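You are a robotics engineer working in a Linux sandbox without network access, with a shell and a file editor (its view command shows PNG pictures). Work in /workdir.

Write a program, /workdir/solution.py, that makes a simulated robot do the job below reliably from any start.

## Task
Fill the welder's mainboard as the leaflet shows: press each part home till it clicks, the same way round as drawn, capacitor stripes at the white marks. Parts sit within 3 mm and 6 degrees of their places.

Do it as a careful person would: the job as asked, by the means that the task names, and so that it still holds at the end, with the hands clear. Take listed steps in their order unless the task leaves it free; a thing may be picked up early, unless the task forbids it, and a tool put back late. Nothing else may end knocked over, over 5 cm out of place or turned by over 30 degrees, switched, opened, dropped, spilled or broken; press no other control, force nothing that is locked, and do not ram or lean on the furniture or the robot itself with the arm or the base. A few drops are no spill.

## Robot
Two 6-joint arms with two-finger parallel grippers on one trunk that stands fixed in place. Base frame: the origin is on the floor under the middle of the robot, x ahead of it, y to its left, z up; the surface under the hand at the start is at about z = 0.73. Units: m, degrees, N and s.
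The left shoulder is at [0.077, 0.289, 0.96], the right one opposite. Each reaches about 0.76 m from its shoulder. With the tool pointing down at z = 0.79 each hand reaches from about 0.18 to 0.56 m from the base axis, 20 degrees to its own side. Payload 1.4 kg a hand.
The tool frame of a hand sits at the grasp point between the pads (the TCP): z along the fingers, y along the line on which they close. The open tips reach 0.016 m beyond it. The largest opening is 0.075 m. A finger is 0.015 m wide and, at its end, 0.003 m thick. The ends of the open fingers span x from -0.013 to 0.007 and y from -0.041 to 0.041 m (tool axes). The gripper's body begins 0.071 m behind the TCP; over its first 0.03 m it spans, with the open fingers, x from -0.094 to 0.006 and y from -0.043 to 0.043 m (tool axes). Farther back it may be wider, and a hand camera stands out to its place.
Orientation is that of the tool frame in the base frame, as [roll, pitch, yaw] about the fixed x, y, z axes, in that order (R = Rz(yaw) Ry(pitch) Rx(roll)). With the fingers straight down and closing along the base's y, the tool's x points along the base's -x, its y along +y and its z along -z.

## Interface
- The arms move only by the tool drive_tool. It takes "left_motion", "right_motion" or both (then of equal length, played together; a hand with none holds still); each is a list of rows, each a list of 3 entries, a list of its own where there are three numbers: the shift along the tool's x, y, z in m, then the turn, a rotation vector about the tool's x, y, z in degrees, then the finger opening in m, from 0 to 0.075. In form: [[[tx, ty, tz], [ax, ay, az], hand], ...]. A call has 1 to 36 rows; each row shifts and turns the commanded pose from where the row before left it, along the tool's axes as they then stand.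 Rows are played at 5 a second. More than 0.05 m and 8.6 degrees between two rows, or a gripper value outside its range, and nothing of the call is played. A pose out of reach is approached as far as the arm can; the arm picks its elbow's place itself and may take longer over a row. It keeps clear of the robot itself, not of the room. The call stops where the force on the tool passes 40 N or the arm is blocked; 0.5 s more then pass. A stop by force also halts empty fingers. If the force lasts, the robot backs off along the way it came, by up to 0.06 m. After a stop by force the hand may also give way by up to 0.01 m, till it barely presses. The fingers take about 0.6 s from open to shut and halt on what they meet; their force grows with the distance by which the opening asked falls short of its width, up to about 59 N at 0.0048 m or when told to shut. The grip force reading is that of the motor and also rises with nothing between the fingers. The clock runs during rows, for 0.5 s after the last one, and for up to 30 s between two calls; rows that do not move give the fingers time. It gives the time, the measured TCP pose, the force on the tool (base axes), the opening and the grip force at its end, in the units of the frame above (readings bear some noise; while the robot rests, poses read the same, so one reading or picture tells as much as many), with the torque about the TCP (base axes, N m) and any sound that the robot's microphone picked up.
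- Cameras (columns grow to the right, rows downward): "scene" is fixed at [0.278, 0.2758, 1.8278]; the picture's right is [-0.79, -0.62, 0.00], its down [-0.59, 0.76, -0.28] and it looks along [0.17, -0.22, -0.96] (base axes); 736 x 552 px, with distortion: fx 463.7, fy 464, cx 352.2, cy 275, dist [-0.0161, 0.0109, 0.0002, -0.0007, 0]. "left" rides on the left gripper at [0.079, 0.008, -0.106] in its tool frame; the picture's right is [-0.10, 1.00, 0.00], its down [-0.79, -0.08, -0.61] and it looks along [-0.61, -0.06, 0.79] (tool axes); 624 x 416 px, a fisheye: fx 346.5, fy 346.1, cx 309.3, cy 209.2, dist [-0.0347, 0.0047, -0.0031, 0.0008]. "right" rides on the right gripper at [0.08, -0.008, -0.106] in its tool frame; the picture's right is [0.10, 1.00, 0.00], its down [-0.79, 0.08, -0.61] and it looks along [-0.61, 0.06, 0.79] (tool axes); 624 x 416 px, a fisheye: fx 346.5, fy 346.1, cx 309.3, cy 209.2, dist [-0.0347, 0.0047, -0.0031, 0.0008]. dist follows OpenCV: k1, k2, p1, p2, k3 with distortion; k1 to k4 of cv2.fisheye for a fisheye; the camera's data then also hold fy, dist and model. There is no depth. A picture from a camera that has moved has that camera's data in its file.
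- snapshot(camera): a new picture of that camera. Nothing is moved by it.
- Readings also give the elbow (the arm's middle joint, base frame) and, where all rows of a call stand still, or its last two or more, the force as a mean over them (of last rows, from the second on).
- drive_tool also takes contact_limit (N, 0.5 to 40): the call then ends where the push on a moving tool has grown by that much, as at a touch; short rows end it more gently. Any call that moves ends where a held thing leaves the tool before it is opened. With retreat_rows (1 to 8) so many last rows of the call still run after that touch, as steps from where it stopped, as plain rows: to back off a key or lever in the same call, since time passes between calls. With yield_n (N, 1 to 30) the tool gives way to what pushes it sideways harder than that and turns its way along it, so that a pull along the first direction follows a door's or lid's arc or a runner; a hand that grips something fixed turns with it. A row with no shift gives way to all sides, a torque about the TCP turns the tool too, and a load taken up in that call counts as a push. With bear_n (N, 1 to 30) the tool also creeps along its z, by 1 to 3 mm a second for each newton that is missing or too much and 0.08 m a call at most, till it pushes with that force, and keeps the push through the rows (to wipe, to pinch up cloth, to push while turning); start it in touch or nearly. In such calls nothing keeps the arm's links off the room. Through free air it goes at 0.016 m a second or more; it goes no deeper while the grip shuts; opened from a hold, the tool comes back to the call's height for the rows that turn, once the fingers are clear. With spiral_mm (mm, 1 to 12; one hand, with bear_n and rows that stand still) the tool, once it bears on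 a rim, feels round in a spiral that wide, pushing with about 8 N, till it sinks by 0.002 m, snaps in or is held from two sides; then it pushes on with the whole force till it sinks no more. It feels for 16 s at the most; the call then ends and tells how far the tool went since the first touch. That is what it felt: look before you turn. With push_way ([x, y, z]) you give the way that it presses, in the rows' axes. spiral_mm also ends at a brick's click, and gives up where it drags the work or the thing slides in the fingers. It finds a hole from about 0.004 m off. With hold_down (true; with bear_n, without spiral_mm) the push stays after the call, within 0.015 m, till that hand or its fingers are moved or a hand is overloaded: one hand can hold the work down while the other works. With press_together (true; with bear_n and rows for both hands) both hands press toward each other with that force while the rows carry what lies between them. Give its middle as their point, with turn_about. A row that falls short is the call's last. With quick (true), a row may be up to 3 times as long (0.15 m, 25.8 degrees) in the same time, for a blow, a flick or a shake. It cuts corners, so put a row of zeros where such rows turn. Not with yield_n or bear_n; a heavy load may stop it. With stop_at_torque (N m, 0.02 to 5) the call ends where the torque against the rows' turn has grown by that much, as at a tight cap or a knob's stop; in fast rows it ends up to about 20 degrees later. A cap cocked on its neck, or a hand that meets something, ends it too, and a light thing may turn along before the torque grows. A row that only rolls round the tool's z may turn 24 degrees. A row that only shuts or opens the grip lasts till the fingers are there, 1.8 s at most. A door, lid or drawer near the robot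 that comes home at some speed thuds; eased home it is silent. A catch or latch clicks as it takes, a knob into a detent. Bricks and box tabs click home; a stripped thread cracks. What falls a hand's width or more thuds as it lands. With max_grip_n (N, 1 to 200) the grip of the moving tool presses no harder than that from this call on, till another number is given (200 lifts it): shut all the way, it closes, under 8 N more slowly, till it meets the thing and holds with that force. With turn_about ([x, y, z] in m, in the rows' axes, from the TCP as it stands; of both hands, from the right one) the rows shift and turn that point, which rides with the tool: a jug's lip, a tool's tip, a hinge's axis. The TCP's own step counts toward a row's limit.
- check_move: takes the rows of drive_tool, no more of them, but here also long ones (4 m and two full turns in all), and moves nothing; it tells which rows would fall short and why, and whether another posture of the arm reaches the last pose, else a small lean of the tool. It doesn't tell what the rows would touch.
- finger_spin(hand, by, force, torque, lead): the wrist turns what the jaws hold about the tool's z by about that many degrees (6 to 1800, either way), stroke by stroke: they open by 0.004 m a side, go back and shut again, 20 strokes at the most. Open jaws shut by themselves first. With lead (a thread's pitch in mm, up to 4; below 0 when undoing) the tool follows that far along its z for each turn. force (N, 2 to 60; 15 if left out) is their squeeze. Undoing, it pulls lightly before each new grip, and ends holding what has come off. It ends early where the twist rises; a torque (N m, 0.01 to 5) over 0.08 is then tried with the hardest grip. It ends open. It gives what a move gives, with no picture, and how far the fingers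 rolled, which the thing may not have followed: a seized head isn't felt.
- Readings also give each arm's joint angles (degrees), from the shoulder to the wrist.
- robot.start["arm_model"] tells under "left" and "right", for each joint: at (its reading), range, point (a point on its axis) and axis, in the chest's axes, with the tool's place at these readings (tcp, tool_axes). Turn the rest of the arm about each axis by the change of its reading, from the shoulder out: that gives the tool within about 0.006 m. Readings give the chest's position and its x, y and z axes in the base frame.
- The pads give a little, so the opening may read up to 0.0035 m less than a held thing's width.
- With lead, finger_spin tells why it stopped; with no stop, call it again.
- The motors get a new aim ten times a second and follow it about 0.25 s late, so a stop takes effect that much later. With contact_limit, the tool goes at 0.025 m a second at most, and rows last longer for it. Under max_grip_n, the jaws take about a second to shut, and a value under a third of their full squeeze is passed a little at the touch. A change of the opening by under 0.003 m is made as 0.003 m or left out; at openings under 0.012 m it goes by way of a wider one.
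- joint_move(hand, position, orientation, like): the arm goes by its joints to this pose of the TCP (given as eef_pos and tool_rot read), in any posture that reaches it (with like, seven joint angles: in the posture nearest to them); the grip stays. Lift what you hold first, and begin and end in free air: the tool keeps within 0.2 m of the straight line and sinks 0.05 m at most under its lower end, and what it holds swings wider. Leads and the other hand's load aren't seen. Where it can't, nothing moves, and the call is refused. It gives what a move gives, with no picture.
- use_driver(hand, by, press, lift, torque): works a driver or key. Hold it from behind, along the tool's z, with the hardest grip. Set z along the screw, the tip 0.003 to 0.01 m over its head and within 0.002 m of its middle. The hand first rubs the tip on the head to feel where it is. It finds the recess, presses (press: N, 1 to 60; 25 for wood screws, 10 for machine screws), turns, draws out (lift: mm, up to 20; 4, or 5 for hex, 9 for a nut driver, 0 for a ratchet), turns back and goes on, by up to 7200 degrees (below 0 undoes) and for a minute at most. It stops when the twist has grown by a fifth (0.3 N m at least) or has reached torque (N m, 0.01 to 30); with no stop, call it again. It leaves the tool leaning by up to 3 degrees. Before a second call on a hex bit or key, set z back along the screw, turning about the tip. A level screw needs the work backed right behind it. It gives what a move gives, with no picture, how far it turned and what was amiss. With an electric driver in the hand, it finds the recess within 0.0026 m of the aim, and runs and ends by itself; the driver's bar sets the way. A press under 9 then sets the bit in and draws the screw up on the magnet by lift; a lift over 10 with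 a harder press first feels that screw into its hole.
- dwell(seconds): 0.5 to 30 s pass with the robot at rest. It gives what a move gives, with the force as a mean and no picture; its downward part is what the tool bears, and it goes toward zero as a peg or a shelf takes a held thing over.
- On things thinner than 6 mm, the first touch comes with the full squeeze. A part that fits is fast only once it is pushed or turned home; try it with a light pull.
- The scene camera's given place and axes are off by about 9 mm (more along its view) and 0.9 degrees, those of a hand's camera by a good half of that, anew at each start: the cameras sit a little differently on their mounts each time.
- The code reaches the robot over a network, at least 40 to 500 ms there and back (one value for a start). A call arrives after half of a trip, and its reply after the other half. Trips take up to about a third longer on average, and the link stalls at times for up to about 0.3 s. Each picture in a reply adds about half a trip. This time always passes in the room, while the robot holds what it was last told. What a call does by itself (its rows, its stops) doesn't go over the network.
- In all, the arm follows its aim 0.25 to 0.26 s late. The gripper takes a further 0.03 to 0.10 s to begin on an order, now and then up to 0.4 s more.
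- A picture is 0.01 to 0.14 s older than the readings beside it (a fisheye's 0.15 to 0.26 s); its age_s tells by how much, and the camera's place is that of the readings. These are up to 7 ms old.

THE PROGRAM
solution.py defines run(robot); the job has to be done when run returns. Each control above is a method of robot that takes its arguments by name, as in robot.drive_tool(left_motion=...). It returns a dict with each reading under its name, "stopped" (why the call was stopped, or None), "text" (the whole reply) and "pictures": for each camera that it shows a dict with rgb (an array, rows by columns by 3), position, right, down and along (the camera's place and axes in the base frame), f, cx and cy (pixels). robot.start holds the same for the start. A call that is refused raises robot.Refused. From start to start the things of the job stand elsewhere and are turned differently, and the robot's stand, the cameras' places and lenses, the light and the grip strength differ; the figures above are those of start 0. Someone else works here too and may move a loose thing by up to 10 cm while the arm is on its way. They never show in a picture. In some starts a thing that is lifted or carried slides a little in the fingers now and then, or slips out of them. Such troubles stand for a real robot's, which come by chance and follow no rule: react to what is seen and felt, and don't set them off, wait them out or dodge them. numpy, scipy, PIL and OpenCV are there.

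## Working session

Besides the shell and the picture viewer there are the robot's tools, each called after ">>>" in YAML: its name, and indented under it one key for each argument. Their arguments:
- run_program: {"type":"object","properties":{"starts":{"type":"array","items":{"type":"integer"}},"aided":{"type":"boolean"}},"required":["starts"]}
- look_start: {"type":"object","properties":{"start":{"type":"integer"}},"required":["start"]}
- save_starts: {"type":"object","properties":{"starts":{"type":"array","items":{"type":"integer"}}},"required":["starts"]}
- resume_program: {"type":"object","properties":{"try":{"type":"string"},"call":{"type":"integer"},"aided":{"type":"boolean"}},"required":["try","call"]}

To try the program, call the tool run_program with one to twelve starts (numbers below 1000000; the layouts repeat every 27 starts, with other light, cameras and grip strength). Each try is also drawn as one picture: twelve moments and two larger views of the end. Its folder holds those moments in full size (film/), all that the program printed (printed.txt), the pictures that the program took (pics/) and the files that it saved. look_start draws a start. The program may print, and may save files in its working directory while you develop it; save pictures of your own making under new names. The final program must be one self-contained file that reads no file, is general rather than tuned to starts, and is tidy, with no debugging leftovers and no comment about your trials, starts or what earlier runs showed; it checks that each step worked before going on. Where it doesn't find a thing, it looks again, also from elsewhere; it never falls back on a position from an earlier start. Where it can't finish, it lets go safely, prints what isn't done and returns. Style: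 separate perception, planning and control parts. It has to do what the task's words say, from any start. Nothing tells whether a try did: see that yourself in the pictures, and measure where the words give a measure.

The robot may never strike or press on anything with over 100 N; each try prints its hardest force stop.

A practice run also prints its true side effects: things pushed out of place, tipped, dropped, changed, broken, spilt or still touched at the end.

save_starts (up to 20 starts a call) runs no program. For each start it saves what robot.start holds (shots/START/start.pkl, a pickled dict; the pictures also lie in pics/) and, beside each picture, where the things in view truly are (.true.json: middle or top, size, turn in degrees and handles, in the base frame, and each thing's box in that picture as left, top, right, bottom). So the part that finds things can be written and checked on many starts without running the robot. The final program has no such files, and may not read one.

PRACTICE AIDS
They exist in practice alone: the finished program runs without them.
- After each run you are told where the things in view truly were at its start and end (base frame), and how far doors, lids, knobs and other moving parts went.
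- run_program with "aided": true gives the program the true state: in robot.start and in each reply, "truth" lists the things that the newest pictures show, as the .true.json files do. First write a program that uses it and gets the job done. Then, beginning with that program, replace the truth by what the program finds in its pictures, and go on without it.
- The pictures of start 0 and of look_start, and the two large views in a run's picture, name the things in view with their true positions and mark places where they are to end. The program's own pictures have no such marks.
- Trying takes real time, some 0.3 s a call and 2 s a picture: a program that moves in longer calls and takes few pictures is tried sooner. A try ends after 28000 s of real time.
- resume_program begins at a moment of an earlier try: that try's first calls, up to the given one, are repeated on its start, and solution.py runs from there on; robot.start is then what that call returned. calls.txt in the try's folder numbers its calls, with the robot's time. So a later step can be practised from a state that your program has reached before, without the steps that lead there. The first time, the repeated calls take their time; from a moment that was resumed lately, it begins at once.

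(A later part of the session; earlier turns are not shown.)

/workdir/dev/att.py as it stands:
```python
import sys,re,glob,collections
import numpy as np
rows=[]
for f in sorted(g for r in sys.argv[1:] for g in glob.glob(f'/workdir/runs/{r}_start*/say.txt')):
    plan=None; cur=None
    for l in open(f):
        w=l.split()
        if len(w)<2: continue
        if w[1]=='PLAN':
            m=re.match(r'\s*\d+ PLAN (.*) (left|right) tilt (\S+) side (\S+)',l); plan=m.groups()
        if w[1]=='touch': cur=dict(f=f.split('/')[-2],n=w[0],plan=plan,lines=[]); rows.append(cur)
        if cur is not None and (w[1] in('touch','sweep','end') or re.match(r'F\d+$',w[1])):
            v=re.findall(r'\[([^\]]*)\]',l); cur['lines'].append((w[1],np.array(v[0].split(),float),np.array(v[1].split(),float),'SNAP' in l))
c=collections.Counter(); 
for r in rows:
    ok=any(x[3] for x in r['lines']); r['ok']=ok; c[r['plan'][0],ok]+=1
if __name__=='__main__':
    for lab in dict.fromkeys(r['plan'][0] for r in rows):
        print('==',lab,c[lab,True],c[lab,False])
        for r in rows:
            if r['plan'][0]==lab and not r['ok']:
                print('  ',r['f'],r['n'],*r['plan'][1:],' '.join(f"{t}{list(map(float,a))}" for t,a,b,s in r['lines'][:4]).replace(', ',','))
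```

>>> run_program:
  starts: [5,7,8,9,10,11,12,14,15,17,18,19]
  aided: true

```text
start 5: the program ran to its end; ended at 1424 s after 665 calls; force stops 0; side effects: none; picture: runs/017_start5/film.png
truly, at the start (base frame, m): bus capacitor middle [0.579, 0.24, 0.755], turned -72.0 degrees; bus capacitor middle [0.586, 0.305, 0.755], turned -123.0 degrees; bus capacitor middle [0.547, 0.367, 0.755], turned -81.0 degrees; bus capacitor middle [0.563, 0.509, 0.755], turned -124.0 degrees; auxiliary transformer middle [0.65, -0.253, 0.751], turned -128.0 degrees; mains choke middle [0.578, -0.295, 0.753], turned -70.0 degrees; plug-in relay middle [0.504, 0.272, 0.747], turned -91.0 degrees; plug-in relay middle [0.47, 0.324, 0.747], turned -93.0 degrees; diode bridge middle [0.481, 0.398, 0.739], turned -114.0 degrees; clip-on heat sink middle [0.578, -0.202, 0.748], turned -128.0 degrees; clip-on heat sink middle [0.526, -0.295, 0.748], turned -97.0 degrees; gate driver card middle [0.464, -0.338, 0.752], turned -86.0 degrees; gate driver card middle [0.538, -0.433, 0.752], turned -89.0 degrees; board fuse middle [0.38, 0.273, 0.735], turned -129.0 degrees; board fuse middle [0.34, 0.335, 0.735], turned -99.0 degrees; fuse cover middle [0.385, 0.415, 0.742], turned -78.0 degrees
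truly, at the end (base frame, m): bus capacitor middle [0.594, 0.054, 0.785], turned -91.0 degrees; bus capacitor middle [0.594, 0.106, 0.785], turned -90.0 degrees; bus capacitor middle [0.594, 0.002, 0.785], turned -90.0 degrees; bus capacitor middle [0.594, 0.158, 0.785], turned -90.0 degrees; auxiliary transformer middle [0.594, -0.058, 0.783], turned -91.0 degrees; mains choke middle [0.594, -0.118, 0.784], turned -91.0 degrees; plug-in relay middle [0.532, 0.112, 0.778], turned -90.0 degrees; plug-in relay middle [0.532, 0.16, 0.778], turned -90.0 degrees; diode bridge middle [0.532, 0.06, 0.771], turned -90.0 degrees; clip-on heat sink middle [0.532, -0.04, 0.778], turned -90.0 degrees; clip-on heat sink middle [0.532, 0.008, 0.778], turned -91.0 degrees; gate driver card middle [0.504, -0.106, 0.783], turned -91.0 degrees; gate driver card middle [0.544, -0.106, 0.783], turned -91.0 degrees; board fuse middle [0.455, 0.151, 0.771], turned -90.0 degrees; board fuse middle [0.482, 0.151, 0.771], turned -90.0 degrees; fuse cover middle [0.468, 0.15, 0.772], turned -90.0 degrees
All parts are seated.
cpu 125 F2:1

start 7: the program ran to its end; ended at 1253 s after 705 calls; force stops 0; side effects: none; picture: runs/017_start7/film.png
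truly, at the start (base frame, m): bus capacitor middle [0.564, 0.273, 0.755], turned -72.0 degrees; bus capacitor middle [0.619, 0.34, 0.755], turned -83.0 degrees; bus capacitor middle [0.524, 0.391, 0.755], turned -85.0 degrees; bus capacitor middle [0.572, 0.447, 0.755], turned -101.0 degrees; auxiliary transformer middle [0.611, -0.254, 0.751], turned -70.0 degrees; mains choke middle [0.551, -0.236, 0.753], turned -55.0 degrees; plug-in relay middle [0.39, 0.221, 0.747], turned -73.0 degrees; plug-in relay middle [0.471, 0.297, 0.747], turned -102.0 degrees; diode bridge middle [0.426, 0.399, 0.739], turned -68.0 degrees; clip-on heat sink middle [0.393, -0.201, 0.748], turned -66.0 degrees; clip-on heat sink middle [0.446, -0.2, 0.748], turned -72.0 degrees; gate driver card middle [0.546, -0.3, 0.752], turned -122.0 degrees; gate driver card middle [0.531, -0.382, 0.752], turned -71.0 degrees; board fuse middle [0.359, 0.159, 0.735], turned -117.0 degrees; board fuse middle [0.336, 0.317, 0.735], turned -99.0 degrees; fuse cover middle [0.499, 0.491, 0.742], turned -87.0 degrees
truly, at the end (base frame, m): bus capacitor middle [0.594, 0.054, 0.785], turned -89.0 degrees; bus capacitor middle [0.594, 0.106, 0.785], turned -89.0 degrees; bus capacitor middle [0.594, 0.002, 0.785], turned -90.0 degrees; bus capacitor middle [0.595, 0.158, 0.785], turned -90.0 degrees; auxiliary transformer middle [0.594, -0.058, 0.783], turned -91.0 degrees; mains choke middle [0.594, -0.118, 0.784], turned -91.0 degrees; plug-in relay middle [0.532, 0.16, 0.778], turned -90.0 degrees; plug-in relay middle [0.532, 0.112, 0.778], turned -89.0 degrees; diode bridge middle [0.532, 0.06, 0.771], turned -90.0 degrees; clip-on heat sink middle [0.532, 0.008, 0.778], turned -90.0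 degrees; clip-on heat sink middle [0.532, -0.04, 0.778], turned -90.0 degrees; gate driver card middle [0.504, -0.106, 0.783], turned -91.0 degrees; gate driver card middle [0.544, -0.106, 0.783], turned -91.0 degrees; board fuse middle [0.482, 0.151, 0.771], turned -90.0 degrees; board fuse middle [0.455, 0.151, 0.771], turned -90.0 degrees; fuse cover middle [0.468, 0.15, 0.772], turned -90.0 degrees
All parts are seated.
cpu 123 D1:mishap:<run_path>.Dropped C6:put:back

start 8: the program ran to its end; ended at 1298 s after 705 calls; force stops 0; side effects: none; picture: runs/017_start8/film.png
truly, at the start (base frame, m): bus capacitor middle [0.556, 0.268, 0.755], turned -99.0 degrees; bus capacitor middle [0.668, 0.341, 0.755], turned -76.0 degrees; bus capacitor middle [0.545, 0.328, 0.755], turned -99.0 degrees; bus capacitor middle [0.62, 0.484, 0.755], turned -103.0 degrees; auxiliary transformer middle [0.57, -0.227, 0.751], turned -53.0 degrees; mains choke middle [0.608, -0.291, 0.753], turned -113.0 degrees; plug-in relay middle [0.503, 0.264, 0.747], turned -114.0 degrees; plug-in relay middle [0.595, 0.334, 0.747], turned -79.0 degrees; diode bridge middle [0.363, 0.263, 0.739], turned -50.0 degrees; clip-on heat sink middle [0.392, -0.202, 0.748], turned -88.0 degrees; clip-on heat sink middle [0.434, -0.314, 0.748], turned -96.0 degrees; gate driver card middle [0.35, -0.391, 0.752], turned -81.0 degrees; gate driver card middle [0.486, -0.265, 0.752], turned -116.0 degrees; board fuse middle [0.384, 0.204, 0.735], turned -100.0 degrees; board fuse middle [0.487, 0.337, 0.735], turned -68.0 degrees; fuse cover middle [0.538, 0.444, 0.742], turned -96.0 degrees
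truly, at the end (base frame, m): bus capacitor middle [0.594, 0.106, 0.785], turned -89.0 degrees; bus capacitor middle [0.595, 0.158, 0.785], turned -90.0 degrees; bus capacitor middle [0.594, 0.054, 0.785], turned -90.0 degrees; bus capacitor middle [0.594, 0.003, 0.786], turned -90.0 degrees; auxiliary transformer middle [0.594, -0.058, 0.783], turned -90.0 degrees; mains choke middle [0.594, -0.118, 0.784], turned -91.0 degrees; plug-in relay middle [0.532, 0.112, 0.778], turned -90.0 degrees; plug-in relay middle [0.532, 0.16, 0.778], turned -92.0 degrees; diode bridge middle [0.532, 0.06, 0.771], turned -90.0 degrees; clip-on heat sink middle [0.532, -0.04, 0.778], turned -90.0 degrees; clip-on heat sink middle [0.532, 0.008, 0.778], turned -89.0 degrees; gate driver card middle [0.504, -0.106, 0.783], turned -91.0 degrees; gate driver card middle [0.544, -0.106, 0.783], turned -91.0 degrees; board fuse middle [0.482, 0.151, 0.771], turned -90.0 degrees; board fuse middle [0.455, 0.151, 0.772], turned -90.0 degrees; fuse cover middle [0.468, 0.15, 0.772], turned -90.0 degrees
All parts are seated.
cpu 138

start 9: the program ran to its end; ended at 1299 s after 684 calls; force stops 0; side effects: none; picture: runs/017_start9/film.png
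truly, at the start (base frame, m): bus capacitor middle [0.62, 0.266, 0.755], turned -118.0 degrees; bus capacitor middle [0.676, 0.206, 0.755], turned -80.0 degrees; bus capacitor middle [0.503, 0.383, 0.755], turned -67.0 degrees; bus capacitor middle [0.575, 0.507, 0.755], turned -97.0 degrees; auxiliary transformer middle [0.624, -0.199, 0.751], turned -119.0 degrees; mains choke middle [0.609, -0.336, 0.753], turned -61.0 degrees; plug-in relay middle [0.402, 0.179, 0.747], turned -119.0 degrees; plug-in relay middle [0.575, 0.344, 0.747], turned -57.0 degrees; diode bridge middle [0.543, 0.268, 0.739], turned -107.0 degrees; clip-on heat sink middle [0.542, -0.256, 0.748], turned -114.0 degrees; clip-on heat sink middle [0.469, -0.302, 0.748], turned -86.0 degrees; gate driver card middle [0.416, -0.302, 0.752], turned -90.0 degrees; gate driver card middle [0.638, -0.401, 0.752], turned -110.0 degrees; board fuse middle [0.301, 0.134, 0.735], turned -60.0 degrees; board fuse middle [0.331, 0.3, 0.735], turned -118.0 degrees; fuse cover middle [0.501, 0.485, 0.742], turned -78.0 degrees
truly, at the end (base frame, m): bus capacitor middle [0.594, 0.106, 0.785], turned -90.0 degrees; bus capacitor middle [0.595, 0.158, 0.785], turned -91.0 degrees; bus capacitor middle [0.594, 0.002, 0.785], turned -92.0 degrees; bus capacitor middle [0.594, 0.054, 0.785], turned -91.0 degrees; auxiliary transformer middle [0.594, -0.058, 0.783], turned -91.0 degrees; mains choke middle [0.594, -0.118, 0.784], turned -92.0 degrees; plug-in relay middle [0.532, 0.16, 0.778], turned -91.0 degrees; plug-in relay middle [0.532, 0.112, 0.778], turned -89.0 degrees; diode bridge middle [0.532, 0.06, 0.771], turned -90.0 degrees; clip-on heat sink middle [0.532, 0.008, 0.778], turned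 -90.0 degrees; clip-on heat sink middle [0.532, -0.04, 0.778], turned -89.0 degrees; gate driver card middle [0.544, -0.106, 0.783], turned -91.0 degrees; gate driver card middle [0.504, -0.106, 0.783], turned -91.0 degrees; board fuse middle [0.455, 0.15, 0.771], turned -90.0 degrees; board fuse middle [0.482, 0.151, 0.771], turned -90.0 degrees; fuse cover middle [0.468, 0.15, 0.772], turned -90.0 degrees
All parts are seated.
cpu 124

start 10: the program ran to its end; ended at 1318 s after 750 calls; force stops 0; side effects: none; picture: runs/017_start10/film.png
truly, at the start (base frame, m): bus capacitor middle [0.629, 0.257, 0.755], turned -85.0 degrees; bus capacitor middle [0.57, 0.281, 0.755], turned -78.0 degrees; bus capacitor middle [0.583, 0.386, 0.755], turned -76.0 degrees; bus capacitor middle [0.521, 0.388, 0.755], turned -65.0 degrees; auxiliary transformer middle [0.632, -0.255, 0.751], turned -125.0 degrees; mains choke middle [0.591, -0.336, 0.753], turned -116.0 degrees; plug-in relay middle [0.41, 0.171, 0.747], turned -89.0 degrees; plug-in relay middle [0.516, 0.313, 0.747], turned -66.0 degrees; diode bridge middle [0.385, 0.348, 0.739], turned -108.0 degrees; clip-on heat sink middle [0.516, -0.232, 0.748], turned -74.0 degrees; clip-on heat sink middle [0.475, -0.248, 0.748], turned -88.0 degrees; gate driver card middle [0.419, -0.267, 0.752], turned -92.0 degrees; gate driver card middle [0.541, -0.329, 0.752], turned -111.0 degrees; board fuse middle [0.352, 0.176, 0.735], turned -102.0 degrees; board fuse middle [0.462, 0.312, 0.735], turned -71.0 degrees; fuse cover middle [0.56, 0.479, 0.742], turned -119.0 degrees
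truly, at the end (base frame, m): bus capacitor middle [0.594, 0.158, 0.785], turned -88.0 degrees; bus capacitor middle [0.595, 0.054, 0.785], turned -90.0 degrees; bus capacitor middle [0.595, 0.106, 0.785], turned -89.0 degrees; bus capacitor middle [0.594, 0.002, 0.785], turned -90.0 degrees; auxiliary transformer middle [0.594, -0.058, 0.783], turned -91.0 degrees; mains choke middle [0.594, -0.118, 0.784], turned -91.0 degrees; plug-in relay middle [0.532, 0.16, 0.778], turned -88.0 degrees; plug-in relay middle [0.532, 0.112, 0.778], turned -91.0 degrees; diode bridge middle [0.532, 0.06, 0.771], turned -90.0 degrees; clip-on heat sink middle [0.532, -0.04, 0.778], turned -90.0 degrees; clip-on heat sink middle [0.532, 0.008, 0.778], turned -90.0 degrees; gate driver card middle [0.544, -0.106, 0.783], turned -91.0 degrees; gate driver card middle [0.504, -0.106, 0.783], turned -91.0 degrees; board fuse middle [0.455, 0.151, 0.771], turned -90.0 degrees; board fuse middle [0.482, 0.151, 0.771], turned -90.0 degrees; fuse cover middle [0.468, 0.15, 0.772], turned -90.0 degrees
All parts are seated.
cpu 143 F2:1 F1:F2:put:back C1:put:back

start 11: the program ran to its end; ended at 1115 s after 669 calls; force stops 0; side effects: none; picture: runs/017_start11/film.png
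truly, at the start (base frame, m): bus capacitor middle [0.62, 0.242, 0.755], turned -62.0 degrees; bus capacitor middle [0.571, 0.347, 0.755], turned -104.0 degrees; bus capacitor middle [0.592, 0.415, 0.755], turned -102.0 degrees; bus capacitor middle [0.543, 0.486, 0.755], turned -55.0 degrees; auxiliary transformer middle [0.568, -0.196, 0.751], turned -88.0 degrees; mains choke middle [0.586, -0.28, 0.753], turned -73.0 degrees; plug-in relay middle [0.557, 0.245, 0.747], turned -65.0 degrees; plug-in relay middle [0.389, 0.245, 0.747], turned -64.0 degrees; diode bridge middle [0.334, 0.26, 0.739], turned -88.0 degrees; clip-on heat sink middle [0.418, -0.215, 0.748], turned -78.0 degrees; clip-on heat sink middle [0.465, -0.244, 0.748], turned -88.0 degrees; gate driver card middle [0.454, -0.361, 0.752], turned -72.0 degrees; gate driver card middle [0.578, -0.387, 0.752], turned -64.0 degrees; board fuse middle [0.5, 0.293, 0.735], turned -57.0 degrees; board fuse middle [0.476, 0.236, 0.735], turned -103.0 degrees; fuse cover middle [0.446, 0.445, 0.742], turned -80.0 degrees
truly, at the end (base frame, m): bus capacitor middle [0.594, 0.002, 0.785], turned -91.0 degrees; bus capacitor middle [0.594, 0.054, 0.785], turned -90.0 degrees; bus capacitor middle [0.595, 0.106, 0.785], turned -89.0 degrees; bus capacitor middle [0.594, 0.158, 0.785], turned -89.0 degrees; auxiliary transformer middle [0.594, -0.058, 0.783], turned -90.0 degrees; mains choke middle [0.594, -0.118, 0.784], turned -92.0 degrees; plug-in relay middle [0.532, 0.16, 0.778], turned -91.0 degrees; plug-in relay middle [0.532, 0.112, 0.778], turned -89.0 degrees; diode bridge middle [0.532, 0.06, 0.771], turned -90.0 degrees; clip-on heat sink middle [0.532, 0.008, 0.778], turned -89.0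 degrees; clip-on heat sink middle [0.532, -0.04, 0.778], turned -90.0 degrees; gate driver card middle [0.504, -0.106, 0.783], turned -91.0 degrees; gate driver card middle [0.544, -0.106, 0.783], turned -91.0 degrees; board fuse middle [0.482, 0.15, 0.771], turned -90.0 degrees; board fuse middle [0.455, 0.151, 0.771], turned -90.0 degrees; fuse cover middle [0.468, 0.15, 0.772], turned -90.0 degrees
All parts are seated.
cpu 127

start 12: the program ran to its end; ended at 1248 s after 716 calls; force stops 1, the hardest at 40 N; side effects: none; picture: runs/017_start12/film.png
truly, at the start (base frame, m): bus capacitor middle [0.595, 0.271, 0.755], turned -63.0 degrees; bus capacitor middle [0.588, 0.362, 0.755], turned -93.0 degrees; bus capacitor middle [0.593, 0.425, 0.755], turned -61.0 degrees; bus capacitor middle [0.55, 0.491, 0.755], turned -75.0 degrees; auxiliary transformer middle [0.631, -0.199, 0.751], turned -104.0 degrees; mains choke middle [0.562, -0.255, 0.753], turned -82.0 degrees; plug-in relay middle [0.531, 0.231, 0.747], turned -86.0 degrees; plug-in relay middle [0.48, 0.345, 0.747], turned -82.0 degrees; diode bridge middle [0.338, 0.281, 0.739], turned -99.0 degrees; clip-on heat sink middle [0.448, -0.222, 0.748], turned -57.0 degrees; clip-on heat sink middle [0.614, -0.275, 0.748], turned -58.0 degrees; gate driver card middle [0.506, -0.331, 0.752], turned -94.0 degrees; gate driver card middle [0.545, -0.428, 0.752], turned -117.0 degrees; board fuse middle [0.314, 0.139, 0.735], turned -106.0 degrees; board fuse middle [0.444, 0.376, 0.735], turned -88.0 degrees; fuse cover middle [0.342, 0.399, 0.742], turned -96.0 degrees
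truly, at the end (base frame, m): bus capacitor middle [0.594, 0.158, 0.785], turned -91.0 degrees; bus capacitor middle [0.594, 0.054, 0.785], turned -90.0 degrees; bus capacitor middle [0.594, 0.002, 0.785], turned -91.0 degrees; bus capacitor middle [0.595, 0.106, 0.785], turned -90.0 degrees; auxiliary transformer middle [0.594, -0.058, 0.783], turned -90.0 degrees; mains choke middle [0.594, -0.118, 0.784], turned -92.0 degrees; plug-in relay middle [0.532, 0.16, 0.778], turned -90.0 degrees; plug-in relay middle [0.532, 0.112, 0.778], turned -90.0 degrees; diode bridge middle [0.532, 0.06, 0.771], turned -90.0 degrees; clip-on heat sink middle [0.532, 0.008, 0.778], turned -90.0 degrees; clip-on heat sink middle [0.532, -0.04, 0.778], turned -90.0 degrees; gate driver card middle [0.504, -0.106, 0.783], turned -91.0 degrees; gate driver card middle [0.544, -0.106, 0.783], turned -91.0 degrees; board fuse middle [0.482, 0.151, 0.771], turned -90.0 degrees; board fuse middle [0.455, 0.149, 0.771], turned -90.0 degrees; fuse cover middle [0.468, 0.15, 0.772], turned -90.0 degrees
All parts are seated.
cpu 129 T1:mishap:<run_path>.Dropped

start 14: the program ran to its end; ended at 1466 s after 735 calls; force stops 2, the hardest at 40 N; side effects: none; picture: runs/017_start14/film.png
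truly, at the start (base frame, m): bus capacitor middle [0.669, 0.217, 0.755], turned -108.0 degrees; bus capacitor middle [0.65, 0.303, 0.755], turned -58.0 degrees; bus capacitor middle [0.633, 0.383, 0.755], turned -86.0 degrees; bus capacitor middle [0.522, 0.42, 0.755], turned -87.0 degrees; auxiliary transformer middle [0.6, -0.201, 0.751], turned -121.0 degrees; mains choke middle [0.633, -0.294, 0.753], turned -79.0 degrees; plug-in relay middle [0.577, 0.245, 0.747], turned -70.0 degrees; plug-in relay middle [0.367, 0.3, 0.747], turned -94.0 degrees; diode bridge middle [0.371, 0.399, 0.739], turned -76.0 degrees; clip-on heat sink middle [0.477, -0.235, 0.748], turned -97.0 degrees; clip-on heat sink middle [0.356, -0.166, 0.748], turned -94.0 degrees; gate driver card middle [0.425, -0.259, 0.752], turned -51.0 degrees; gate driver card middle [0.594, -0.301, 0.752], turned -86.0 degrees; board fuse middle [0.469, 0.255, 0.735], turned -71.0 degrees; board fuse middle [0.541, 0.359, 0.735], turned -100.0 degrees; fuse cover middle [0.429, 0.474, 0.742], turned -114.0 degrees
truly, at the end (base frame, m): bus capacitor middle [0.595, 0.158, 0.785], turned -90.0 degrees; bus capacitor middle [0.594, 0.106, 0.785], turned -90.0 degrees; bus capacitor middle [0.594, 0.054, 0.785], turned -90.0 degrees; bus capacitor middle [0.594, 0.002, 0.785], turned -91.0 degrees; auxiliary transformer middle [0.594, -0.058, 0.783], turned -91.0 degrees; mains choke middle [0.594, -0.118, 0.784], turned -92.0 degrees; plug-in relay middle [0.532, 0.16, 0.778], turned -90.0 degrees; plug-in relay middle [0.532, 0.112, 0.778], turned -89.0 degrees; diode bridge middle [0.532, 0.06, 0.771], turned -90.0 degrees; clip-on heat sink middle [0.532, -0.04, 0.778], turned -90.0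 degrees; clip-on heat sink middle [0.532, 0.008, 0.778], turned -90.0 degrees; gate driver card middle [0.544, -0.106, 0.783], turned -91.0 degrees; gate driver card middle [0.504, -0.106, 0.783], turned -91.0 degrees; board fuse middle [0.482, 0.151, 0.771], turned -90.0 degrees; board fuse middle [0.455, 0.151, 0.772], turned -90.0 degrees; fuse cover middle [0.468, 0.15, 0.772], turned -90.0 degrees
All parts are seated.
cpu 124 F2:put:back C5:1

start 15: the program ran to its end; ended at 1162 s after 697 calls; force stops 0; side effects: none; picture: runs/017_start15/film.png
truly, at the start (base frame, m): bus capacitor middle [0.628, 0.273, 0.755], turned -64.0 degrees; bus capacitor middle [0.626, 0.345, 0.755], turned -70.0 degrees; bus capacitor middle [0.562, 0.39, 0.755], turned -116.0 degrees; bus capacitor middle [0.53, 0.455, 0.755], turned -119.0 degrees; auxiliary transformer middle [0.532, -0.247, 0.751], turned -76.0 degrees; mains choke middle [0.599, -0.293, 0.753], turned -99.0 degrees; plug-in relay middle [0.558, 0.296, 0.747], turned -102.0 degrees; plug-in relay middle [0.497, 0.3, 0.747], turned -108.0 degrees; diode bridge middle [0.372, 0.41, 0.739], turned -94.0 degrees; clip-on heat sink middle [0.387, -0.214, 0.748], turned -81.0 degrees; clip-on heat sink middle [0.596, -0.221, 0.748], turned -124.0 degrees; gate driver card middle [0.607, -0.362, 0.752], turned -127.0 degrees; gate driver card middle [0.418, -0.284, 0.752], turned -99.0 degrees; board fuse middle [0.425, 0.27, 0.735], turned -128.0 degrees; board fuse middle [0.312, 0.243, 0.735], turned -107.0 degrees; fuse cover middle [0.45, 0.483, 0.742], turned -101.0 degrees
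truly, at the end (base frame, m): bus capacitor middle [0.594, 0.054, 0.785], turned -89.0 degrees; bus capacitor middle [0.594, 0.158, 0.785], turned -89.0 degrees; bus capacitor middle [0.594, 0.002, 0.785], turned -90.0 degrees; bus capacitor middle [0.594, 0.106, 0.785], turned -91.0 degrees; auxiliary transformer middle [0.594, -0.058, 0.783], turned -91.0 degrees; mains choke middle [0.594, -0.118, 0.784], turned -92.0 degrees; plug-in relay middle [0.532, 0.16, 0.778], turned -90.0 degrees; plug-in relay middle [0.532, 0.112, 0.778], turned -90.0 degrees; diode bridge middle [0.532, 0.06, 0.771], turned -90.0 degrees; clip-on heat sink middle [0.532, 0.008, 0.778], turned -93.0 degrees; clip-on heat sink middle [0.532, -0.04, 0.778], turned -90.0 degrees; gate driver card middle [0.504, -0.106, 0.783], turned -90.0 degrees; gate driver card middle [0.544, -0.106, 0.783], turned -91.0 degrees; board fuse middle [0.482, 0.151, 0.771], turned -90.0 degrees; board fuse middle [0.455, 0.151, 0.771], turned -90.0 degrees; fuse cover middle [0.468, 0.15, 0.772], turned -90.0 degrees
All parts are seated.
cpu 132

start 17: the program ran to its end; ended at 1159 s after 654 calls; force stops 0; side effects: none; picture: runs/017_start17/film.png
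truly, at the start (base frame, m): bus capacitor middle [0.659, 0.25, 0.755], turned -99.0 degrees; bus capacitor middle [0.545, 0.328, 0.755], turned -64.0 degrees; bus capacitor middle [0.55, 0.395, 0.755], turned -118.0 degrees; bus capacitor middle [0.543, 0.478, 0.755], turned -107.0 degrees; auxiliary transformer middle [0.553, -0.236, 0.751], turned -92.0 degrees; mains choke middle [0.638, -0.295, 0.753], turned -124.0 degrees; plug-in relay middle [0.493, 0.244, 0.747], turned -109.0 degrees; plug-in relay middle [0.567, 0.253, 0.747], turned -116.0 degrees; diode bridge middle [0.312, 0.377, 0.739], turned -91.0 degrees; clip-on heat sink middle [0.451, -0.227, 0.748], turned -67.0 degrees; clip-on heat sink middle [0.506, -0.304, 0.748], turned -117.0 degrees; gate driver card middle [0.401, -0.292, 0.752], turned -77.0 degrees; gate driver card middle [0.571, -0.416, 0.752], turned -84.0 degrees; board fuse middle [0.356, 0.194, 0.735], turned -69.0 degrees; board fuse middle [0.498, 0.312, 0.735], turned -88.0 degrees; fuse cover middle [0.403, 0.396, 0.742], turned -80.0 degrees
truly, at the end (base frame, m): bus capacitor middle [0.594, 0.158, 0.785], turned -90.0 degrees; bus capacitor middle [0.594, 0.054, 0.785], turned -91.0 degrees; bus capacitor middle [0.594, 0.002, 0.785], turned -91.0 degrees; bus capacitor middle [0.594, 0.106, 0.785], turned -91.0 degrees; auxiliary transformer middle [0.594, -0.058, 0.783], turned -91.0 degrees; mains choke middle [0.594, -0.118, 0.784], turned -91.0 degrees; plug-in relay middle [0.532, 0.16, 0.778], turned -90.0 degrees; plug-in relay middle [0.532, 0.112, 0.778], turned -90.0 degrees; diode bridge middle [0.532, 0.06, 0.771], turned -90.0 degrees; clip-on heat sink middle [0.532, 0.008, 0.778], turned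 -90.0 degrees; clip-on heat sink middle [0.532, -0.04, 0.778], turned -90.0 degrees; gate driver card middle [0.504, -0.106, 0.783], turned -91.0 degrees; gate driver card middle [0.544, -0.106, 0.783], turned -91.0 degrees; board fuse middle [0.482, 0.151, 0.771], turned -90.0 degrees; board fuse middle [0.476, 0.331, 0.735], turned -78.0 degrees; fuse cover middle [0.403, 0.396, 0.742], turned -80.0 degrees
Not seated: F2, F1 F2
cpu 136

start 18: the program ran to its end; ended at 1279 s after 797 calls; force stops 0; side effects: none; picture: runs/017_start18/film.png
truly, at the start (base frame, m): bus capacitor middle [0.543, 0.26, 0.755], turned -106.0 degrees; bus capacitor middle [0.61, 0.351, 0.755], turned -58.0 degrees; bus capacitor middle [0.61, 0.425, 0.755], turned -119.0 degrees; bus capacitor middle [0.484, 0.404, 0.755], turned -75.0 degrees; auxiliary transformer middle [0.664, -0.214, 0.751], turned -93.0 degrees; mains choke middle [0.57, -0.238, 0.753], turned -94.0 degrees; plug-in relay middle [0.378, 0.172, 0.747], turned -129.0 degrees; plug-in relay middle [0.477, 0.32, 0.747], turned -98.0 degrees; diode bridge middle [0.32, 0.31, 0.739], turned -116.0 degrees; clip-on heat sink middle [0.52, -0.191, 0.748], turned -91.0 degrees; clip-on heat sink middle [0.509, -0.272, 0.748], turned -53.0 degrees; gate driver card middle [0.608, -0.3, 0.752], turned -77.0 degrees; gate driver card middle [0.585, -0.395, 0.752], turned -67.0 degrees; board fuse middle [0.491, 0.267, 0.735], turned -98.0 degrees; board fuse middle [0.54, 0.333, 0.735], turned -108.0 degrees; fuse cover middle [0.368, 0.498, 0.742], turned -102.0 degrees
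truly, at the end (base frame, m): bus capacitor middle [0.594, 0.054, 0.785], turned -90.0 degrees; bus capacitor middle [0.594, 0.106, 0.785], turned -90.0 degrees; bus capacitor middle [0.595, 0.158, 0.785], turned -89.0 degrees; bus capacitor middle [0.594, 0.002, 0.785], turned -91.0 degrees; auxiliary transformer middle [0.594, -0.058, 0.783], turned -91.0 degrees; mains choke middle [0.594, -0.118, 0.784], turned -89.0 degrees; plug-in relay middle [0.532, 0.16, 0.778], turned -90.0 degrees; plug-in relay middle [0.532, 0.112, 0.778], turned -90.0 degrees; diode bridge middle [0.532, 0.06, 0.771], turned -90.0 degrees; clip-on heat sink middle [0.532, -0.04, 0.778], turned -90.0 degrees; clip-on heat sink middle [0.532, 0.008, 0.778], turned -89.0 degrees; gate driver card middle [0.504, -0.106, 0.783], turned -91.0 degrees; gate driver card middle [0.544, -0.106, 0.783], turned -91.0 degrees; board fuse middle [0.455, 0.151, 0.771], turned -90.0 degrees; board fuse middle [0.482, 0.151, 0.771], turned -90.0 degrees; fuse cover middle [0.468, 0.15, 0.772], turned -90.0 degrees
All parts are seated.
cpu 112 F1:put:back F2:2

start 19: the program ran to its end; ended at 1384 s after 662 calls; force stops 0; side effects: none; picture: runs/017_start19/film.png
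truly, at the start (base frame, m): bus capacitor middle [0.604, 0.255, 0.755], turned -57.0 degrees; bus capacitor middle [0.668, 0.324, 0.755], turned -127.0 degrees; bus capacitor middle [0.535, 0.324, 0.755], turned -86.0 degrees; bus capacitor middle [0.621, 0.454, 0.755], turned -65.0 degrees; auxiliary transformer middle [0.63, -0.245, 0.751], turned -118.0 degrees; mains choke middle [0.552, -0.31, 0.753], turned -107.0 degrees; plug-in relay middle [0.489, 0.241, 0.747], turned -126.0 degrees; plug-in relay middle [0.382, 0.278, 0.747], turned -75.0 degrees; diode bridge middle [0.304, 0.268, 0.739], turned -117.0 degrees; clip-on heat sink middle [0.489, -0.212, 0.748], turned -100.0 degrees; clip-on heat sink middle [0.495, -0.267, 0.748], turned -114.0 degrees; gate driver card middle [0.361, -0.362, 0.752], turned -53.0 degrees; gate driver card middle [0.431, -0.353, 0.752], turned -95.0 degrees; board fuse middle [0.293, 0.167, 0.735], turned -123.0 degrees; board fuse middle [0.379, 0.336, 0.735], turned -115.0 degrees; fuse cover middle [0.488, 0.527, 0.742], turned -123.0 degrees
truly, at the end (base frame, m): bus capacitor middle [0.594, 0.106, 0.785], turned -91.0 degrees; bus capacitor middle [0.594, 0.158, 0.785], turned -90.0 degrees; bus capacitor middle [0.594, 0.002, 0.785], turned -91.0 degrees; bus capacitor middle [0.594, 0.054, 0.785], turned -90.0 degrees; auxiliary transformer middle [0.594, -0.058, 0.783], turned -90.0 degrees; mains choke middle [0.594, -0.118, 0.784], turned -91.0 degrees; plug-in relay middle [0.532, 0.112, 0.778], turned -90.0 degrees; plug-in relay middle [0.532, 0.16, 0.778], turned -91.0 degrees; diode bridge middle [0.532, 0.06, 0.771], turned -90.0 degrees; clip-on heat sink middle [0.532, 0.008, 0.778], turned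 -90.0 degrees; clip-on heat sink middle [0.532, -0.04, 0.778], turned -89.0 degrees; gate driver card middle [0.504, -0.106, 0.783], turned -91.0 degrees; gate driver card middle [0.544, -0.106, 0.783], turned -91.0 degrees; board fuse middle [0.455, 0.151, 0.771], turned -90.0 degrees; board fuse middle [0.482, 0.151, 0.771], turned -90.0 degrees; fuse cover middle [0.468, 0.15, 0.772], turned -90.0 degrees
All parts are seated.
cpu 120
```

```bash
cd /workdir/runs; cp ../solution.py ../dev/sol_017.py; awk '$1<170' 017_start17/say.txt | cut -c1-200
```

```text
  33 missing {}
  33 PLAN F1 left tilt 10 side -1 cost 0.0 [0.352 0.197 0.728] 
  35 look True True [] [ 3.   0.5 -2.4  0.1 -0.2 -0.8] 0.58
  37 down [ 2.  -0.  -2.6 -0.1 -0.2  0.6] [-0.6  0.5 -0.   0.1 -0.2 -0.1] 0.43
  40 down [ 3.1  0.1 -3.6  0.  -0.9  0.2] [-3.7 -1.6 -0.2  0.2 -0.2 -0.3] 0.36
  40 PLAN F1 left tilt 5 side -1 cost 1.5 [0.355 0.198 0.729] 
  43 look True True [] [-0.7 -0.9 -2.6 -0.  -0.1  0.6] 0.63
  45 down [-0.1 -0.4 -3.6  0.1  0.1 -0.3] [-0.8  0.1 -0.1  0.1 -0.2  0.3] 0.49
  48 down [-1.5 -0.2 -2.4  0.1  0.4  0.1] [-2.5 -0.2 -0.3  0.2 -0.2 -0.4] 0.48
  53 shut 36.7 38.0 [-1.4  0.2  0.   0.2 -0.3 -0.2]
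  58 hover  [ 2.8  0.5 24.8] [-0.3  5.6 -0.5] b0.82 p0.61 -0.0  
  60 hover  [ 4.5  4.1 14.6] [0.7 4.8 0.5] b0.81 p0.57 -0.2  
  61 aim    [5.  2.7 7.7] [ 0.2  4.7 -0.1]   
  63 touch  [3.7 2.1 5.8] [-0.   4.8 -0.1]   
  65 sweep  [-1.  -1.2  3.1] [-0.5  5.2 -1.4] b0.80 p0.57 -0.2  
  66 F6     [-0.3 -0.6  2.7] [ 0.5 -0.1 -1.1]   F4.2
  67 heard  snap
  67 F13    [ 0.7 -1.4 -1.3] [ 0.6 -0.2 -1.4]  SNAP F15.8
  68 RESULT F1 0
  70 PLAN F2 left tilt 25 side -1 cost 1.5 [0.496 0.316 0.728] 
  72 look True True [] [ 1.7 -0.7 -3.  -0.1 -0.2 -2.9] 0.63
  74 down [ 1.3  0.2 -3.9  0.1  0.2 -0.1] [ 0.7  0.  -0.1 -0.2 -0.1  1.6] 0.45
  78 down [ 0.2 -0.7 -3.6 -0.  -0.  -0.2] [-2.8  1.6 -0.3  0.3 -0.1 -1.2] 0.08
  78 PLAN F2 left tilt 30 side -1 cost 4.4 [0.499 0.315 0.728] 
  81 look True True [] [ 0.5 -0.1 -4.9 -0.2  0.1 -0.7] 0.66
  83 down [-0.6  0.4 -3.4 -0.   0.   0.1] [ 2.  -0.9 -0.1 -0.4 -0.1  3.1] 0.5
  87 down [-2.3 -0.  -4.4  0.   0.7 -0.2] [-3.2  1.1 -0.2  0.3 -0.  -1.3] 0.17
  87 PLAN F2 left tilt 35 side -1 cost 6.7 [0.502 0.314 0.727] 
  90 look True True [] [-3.7  1.8 -3.  -0.1 -0.5  1.7] 0.69
  92 down [ 1.1  0.9 -3.2  0.3  0.   0.1] [ 6.6 -1.   0.   0.4 -0.1 -3.4] 0.22
  92 PLAN F2 left tilt 30 side -1 cost 8.5 [0.498 0.316 0.724] 
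  95 look True True [] [ 0.3 -0.2 -1.1 -0.  -0.4 -4.1] 0.56
  97 down [-1.1  0.5 -5.1  0.   0.2 -0.1] [ 4.2 -2.  -0.2 -0.5 -0.1  4.8] 0.36
  97 PLAN F2 left tilt 35 side -1 cost 11.2 [0.499 0.316 0.723] 
 100 look True True [] [ 3.  -0.9 -1.9 -0.2 -0.3  3.8] 0.72
 102 down [ 0.6 -0.1 -4.4  0.3 -0.2  0.1] [ 9.4  0.6 -0.1  0.5 -0.1 -3.7] 0.37
 102 PLAN F2 left tilt 40 side -1 cost 12.7 [0.502 0.315 0.721] 
 105 look True True [] [ 1.2 -0.2 -1.5 -0.1 -0.  -6. ] 0.67
 107 down [ 0.6  0.2 -3.8  0.3  0.1  0.1] [ 2.8  2.  -0.2  0.2 -0.1 -1.6] 0.28
 107 PLAN F2 left tilt 40 side -1 cost 16.1 [0.503 0.315 0.72 ] 
 110 look True True [] [ 1.9 -1.3 -1.7 -0.2 -0.1  3. ] 0.68
 112 down [ 0.9  0.3 -4.2  0.1  0.2 -0.1] [ 3.5  1.2  0.2  0.3  0.1 -1.8] 0.44
 116 down [-0.6 -0.1 -8.7  0.1  0.3 -0.1] [-4.1 -1.3 -0.3  0.9 -0.2 -4.4] 0.52
 118 shut 0.0 38.0 [-2.3  0.1 -1.5  0.1  0.1  0.2]
 119 PLAN F2 left tilt 35 side -1 cost 19.7 [0.504 0.313 0.727] 
 122 look False False [('fuse', array([0.545, 0.147, 0.758])), ('fuse', array([0.5  , 0.136, 0.76 ])), ('fuse', array([0.493, 0.184, 0.763])), ('fuse', array([0.555, 0.097, 0.757]))] [0. 0. 0. 0. 0. 0
 122 PLAN F2 left tilt 40 side 0 cost 16.9 [0.493 0.184 0.763] DETOUR fuse h-106 -> fuse [0.36 0.16] h-90 t40
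 125 look False False [] [0. 0. 0. 0. 0. 0.] 0.78
 125 PLAN D1 left tilt 0 side 0 cost 0.1 [0.308 0.378 0.732] DETOUR bridge h-0 -> bridge [0.36 0.16] h0 t0
 127 look True True [('fuse', array([0.478, 0.335, 0.723]))] [-1.5  4.   0.8 -1.   1.1  0.1] 0.95
 129 down [ 0.1  0.  -2.4 -0.2  0.3  0.2] [-0.4 -0.1 -1.   0.1  0.6 -0.2] 0.94
 131 down [ 0.6  0.6 -3.1  0.  -0.1  0. ] [ 0.  -0.6 -0.1 -0.1  0.9 -0. ] 0.92
 133 shut 32.9 34.0 [-1.3 -0.   0.4  0.   0.2 -0.2]
 141 set down [ 0.8 -0.   4.  -0.1 -0.2 -0. ] p0.89 0.0 [-0.5, -0.7, 0.6]
 143 PLAN D1 left tilt 25 side -1 cost 0.1 [0.361 0.16  0.725] 
 145 look True True [] [-0.3 -0.2  4.3 -0.1  0.1  0.3] 0.94
 147 down [ 1.2  0.1 -3.5  0.2  0.  -0.1] [-0.2 -0.1 -0.1 -0.2  0.3  0. ] 0.93
 149 down [ 0.1 -0.4 -4.2  0.2  0.  -0.2] [ 0.3  1.  -0.  -0.2  0.4 -0.1] 0.93
 151 shut 32.8 34.0 [ 0.8 -0.6  0.6 -0.5 -0.1  0.1]
 156 hover  [ 2.1 -4.8 25.1] [-7.2 -4.9 -0.1] b0.81 p0.88 -0.9  
 158 hover  [ 3.2 -2.9 13.2] [-7.2 -4.4  0. ] b0.79 p0.86 -0.8  
 160 aim    [ 3.9 -2.3 11. ] [-7.4 -4.7 -0. ]   
 162 touch  [ 3.6 -5.2  4. ] [-8.1 -4.4 -0.1]   
 165 sweep  [-0.1 -0.8  2.2] [-8.3 -4.8 -0.2] b0.79 p0.86 -0.9  
 166 F6     [ 1.4 -1.3  2.7] [ 0.1  0.1 -0.2]   F5.5
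 167 F13    [ 1.7 -2.9 -0.2] [-0.3  0.2 -0.3]   F16.0
 168 heard  snap
 168 F19    [ 1.5 -6.5 -4.3] [-0.9  0.4 -0.5]  SNAP F23.2
 169 RESULT D1 0
```

```bash
cd /workdir/dev; python3 att.py 017; grep -H "regrasp\|mishap\|force\|SLIP\|pop\|thud\|missing\|no plan" ../runs/017_*/say.txt | cut -c9-220
```

```text
== F1 12 3
   017_start18 60 left 15 -1 touch[5.0,1.2,7.9] sweep[-6.2,2.3,6.5] end[-6.3,2.2,6.7]
   017_start18 72 left 15 -1 touch[7.0,0.9,7.7] sweep[-3.9,2.1,6.5] end[-3.9,2.1,6.5]
   017_start18 84 left 15 -1 touch[5.2,2.9,7.6] sweep[0.6,3.8,8.3] F6[-0.4,3.9,8.5] F13[0.3,2.8,6.6]
== F2 11 7
   017_start10 83 left 15 -1 touch[5.9,1.5,8.4] sweep[-1.2,-2.1,4.6] F6[-0.9,-2.0,4.5] F13[-0.1,-3.1,2.3]
   017_start14 85 left 5 -1 touch[2.7,1.1,4.4] sweep[-5.8,3.4,10.3] end[-6.0,3.4,10.2]
   017_start14 97 left 5 -1 touch[5.7,1.5,6.9] sweep[-18.3,6.0,9.5] end[-19.0,6.1,9.4]
   017_start14 111 left 5 -1 touch[3.0,2.5,9.0] sweep[-19.2,8.1,10.3] end[-19.7,8.2,10.2]
   017_start18 191 left 10 -1 touch[4.1,-0.7,3.3] sweep[2.9,-1.6,3.2] sweep[2.8,-1.6,3.4] F6[5.1,-0.1,5.7]
   017_start18 214 left 10 -1 touch[5.2,-0.9,3.0] sweep[2.7,-1.6,2.9] sweep[2.7,-1.5,2.9] F6[5.3,0.2,5.7]
   017_start5 77 left 10 -1 touch[4.0,-0.1,2.5] sweep[3.0,-0.8,2.2] sweep[2.9,-0.9,2.2] F6[5.0,0.3,4.7]
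== F1 F2 11 2
   017_start10 135 left 25 -1 touch[3.4,-0.8,4.7] sweep[0.2,0.6,5.3] F6[-0.8,0.1,6.4] F13[0.1,-1.4,4.9]
   017_start10 161 left 25 -1 touch[6.2,-8.4,14.9] sweep[1.8,-8.3,18.0] sweep[-33.6,-8.2,17.7] end[-33.9,-8.1,17.8]
== D1 12 0
== K2 12 0
== K1 12 0
== X1 12 0
== X2 12 0
== C5 12 1
   017_start14 354 right 35 1 touch[-2.1,-6.1,3.8] sweep[22.2,28.5,0.6] end[22.5,28.5,0.7]
== C6 12 0
== Q1 12 0
== Q2 12 0
== G1 12 0
== G2 12 0
== L1 12 0
== T1 12 0
== C4 12 0
== C3 12 0
== C2 12 0
== C1 12 0
017_start10/say.txt:  35 missing {}
017_start10/say.txt: 154 hover  [  2.1  19.5 -12.2] [39.   7.3  1.7] b0.81 p0.83 -4.1 SLIP [ 0.2 10.8 -4.1 35.1  1.8  0.9]  
017_start10/say.txt: 172 regrasp b0.83 p0.68 1.4
017_start10/say.txt: 179 set down [ 0.8  1.6  3.   0.2 -0.5  0.1] p0.86 -4.9 SLIP [ 0.3  1.3 -4.9 -0.  -0.1  0.1] [0.5, -0.3, 1.7]
017_start10/say.txt: 714 regrasp b0.84 p0.94 -24.2 SLIP [ -0.2   0.2 -24.2   0.    0.5   1.1]
017_start11/say.txt:  39 missing {}
017_start12/say.txt:  33 missing {}
017_start12/say.txt: 503 RESULT T1 mishap <run_path>.Dropped
017_start12/say.txt: 524 set down [ 2.9 -2.8  0.  -0.5 -0.5 -0.4] p0.80 -3.3 SLIP [-0.4 -0.  -3.3  0.   1.  -0.3] [1.4, -0.1, 0.2]
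017_start12/say.txt: 545 set down [ 2.3  0.2 -0.6 -0.  -0.2 -0. ] p0.80 -3.3 SLIP [-0.4 -0.  -3.3  0.   1.  -0.3] [-1.2, -0.9, 0.6]
017_start12/say.txt: 615 !! stopped in row 4 (left hand): the force on the tool passed its limit at 40 N (the readings are from after the stop); the commanded pose is now the measured one []
017_start14/say.txt:  33 missing {}
017_start14/say.txt: 379 !! stopped in row 7 (right hand): the force on the tool passed its limit at 40 N (the readings are from after the stop); the commanded pose is now the measured one []
017_start14/say.txt: 665 !! stopped in row 4 (left hand): the force on the tool passed its limit at 40 N (the readings are from after the stop); the commanded pose is now the measured one []
017_start15/say.txt:  37 missing {'fuse': -2, 'relay': -1, 'transformer': -1}
017_start17/say.txt:  33 missing {}
017_start18/say.txt:  35 missing {}
017_start19/say.txt:  33 missing {}
017_start5/say.txt:  33 missing {}
017_start7/say.txt:  39 missing {'choke': -1}
017_start7/say.txt: 131 RESULT D1 mishap <run_path>.Dropped
017_start7/say.txt: 328 regrasp b0.73 p0.75 -13.7 SLIP [ -1.    0.2 -13.7   0.    0.4   0.5]
017_start8/say.txt:  37 missing {}
017_start9/say.txt:  35 missing {}
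017_start9/say.txt: 580 hover  [-0.9 -1.6 25.4] [-6.2 -0.1  0.5] b0.78 p0.84 -4.2 SLIP [-0.4  0.5 -4.2  0.5  0.8  0.4]  
```

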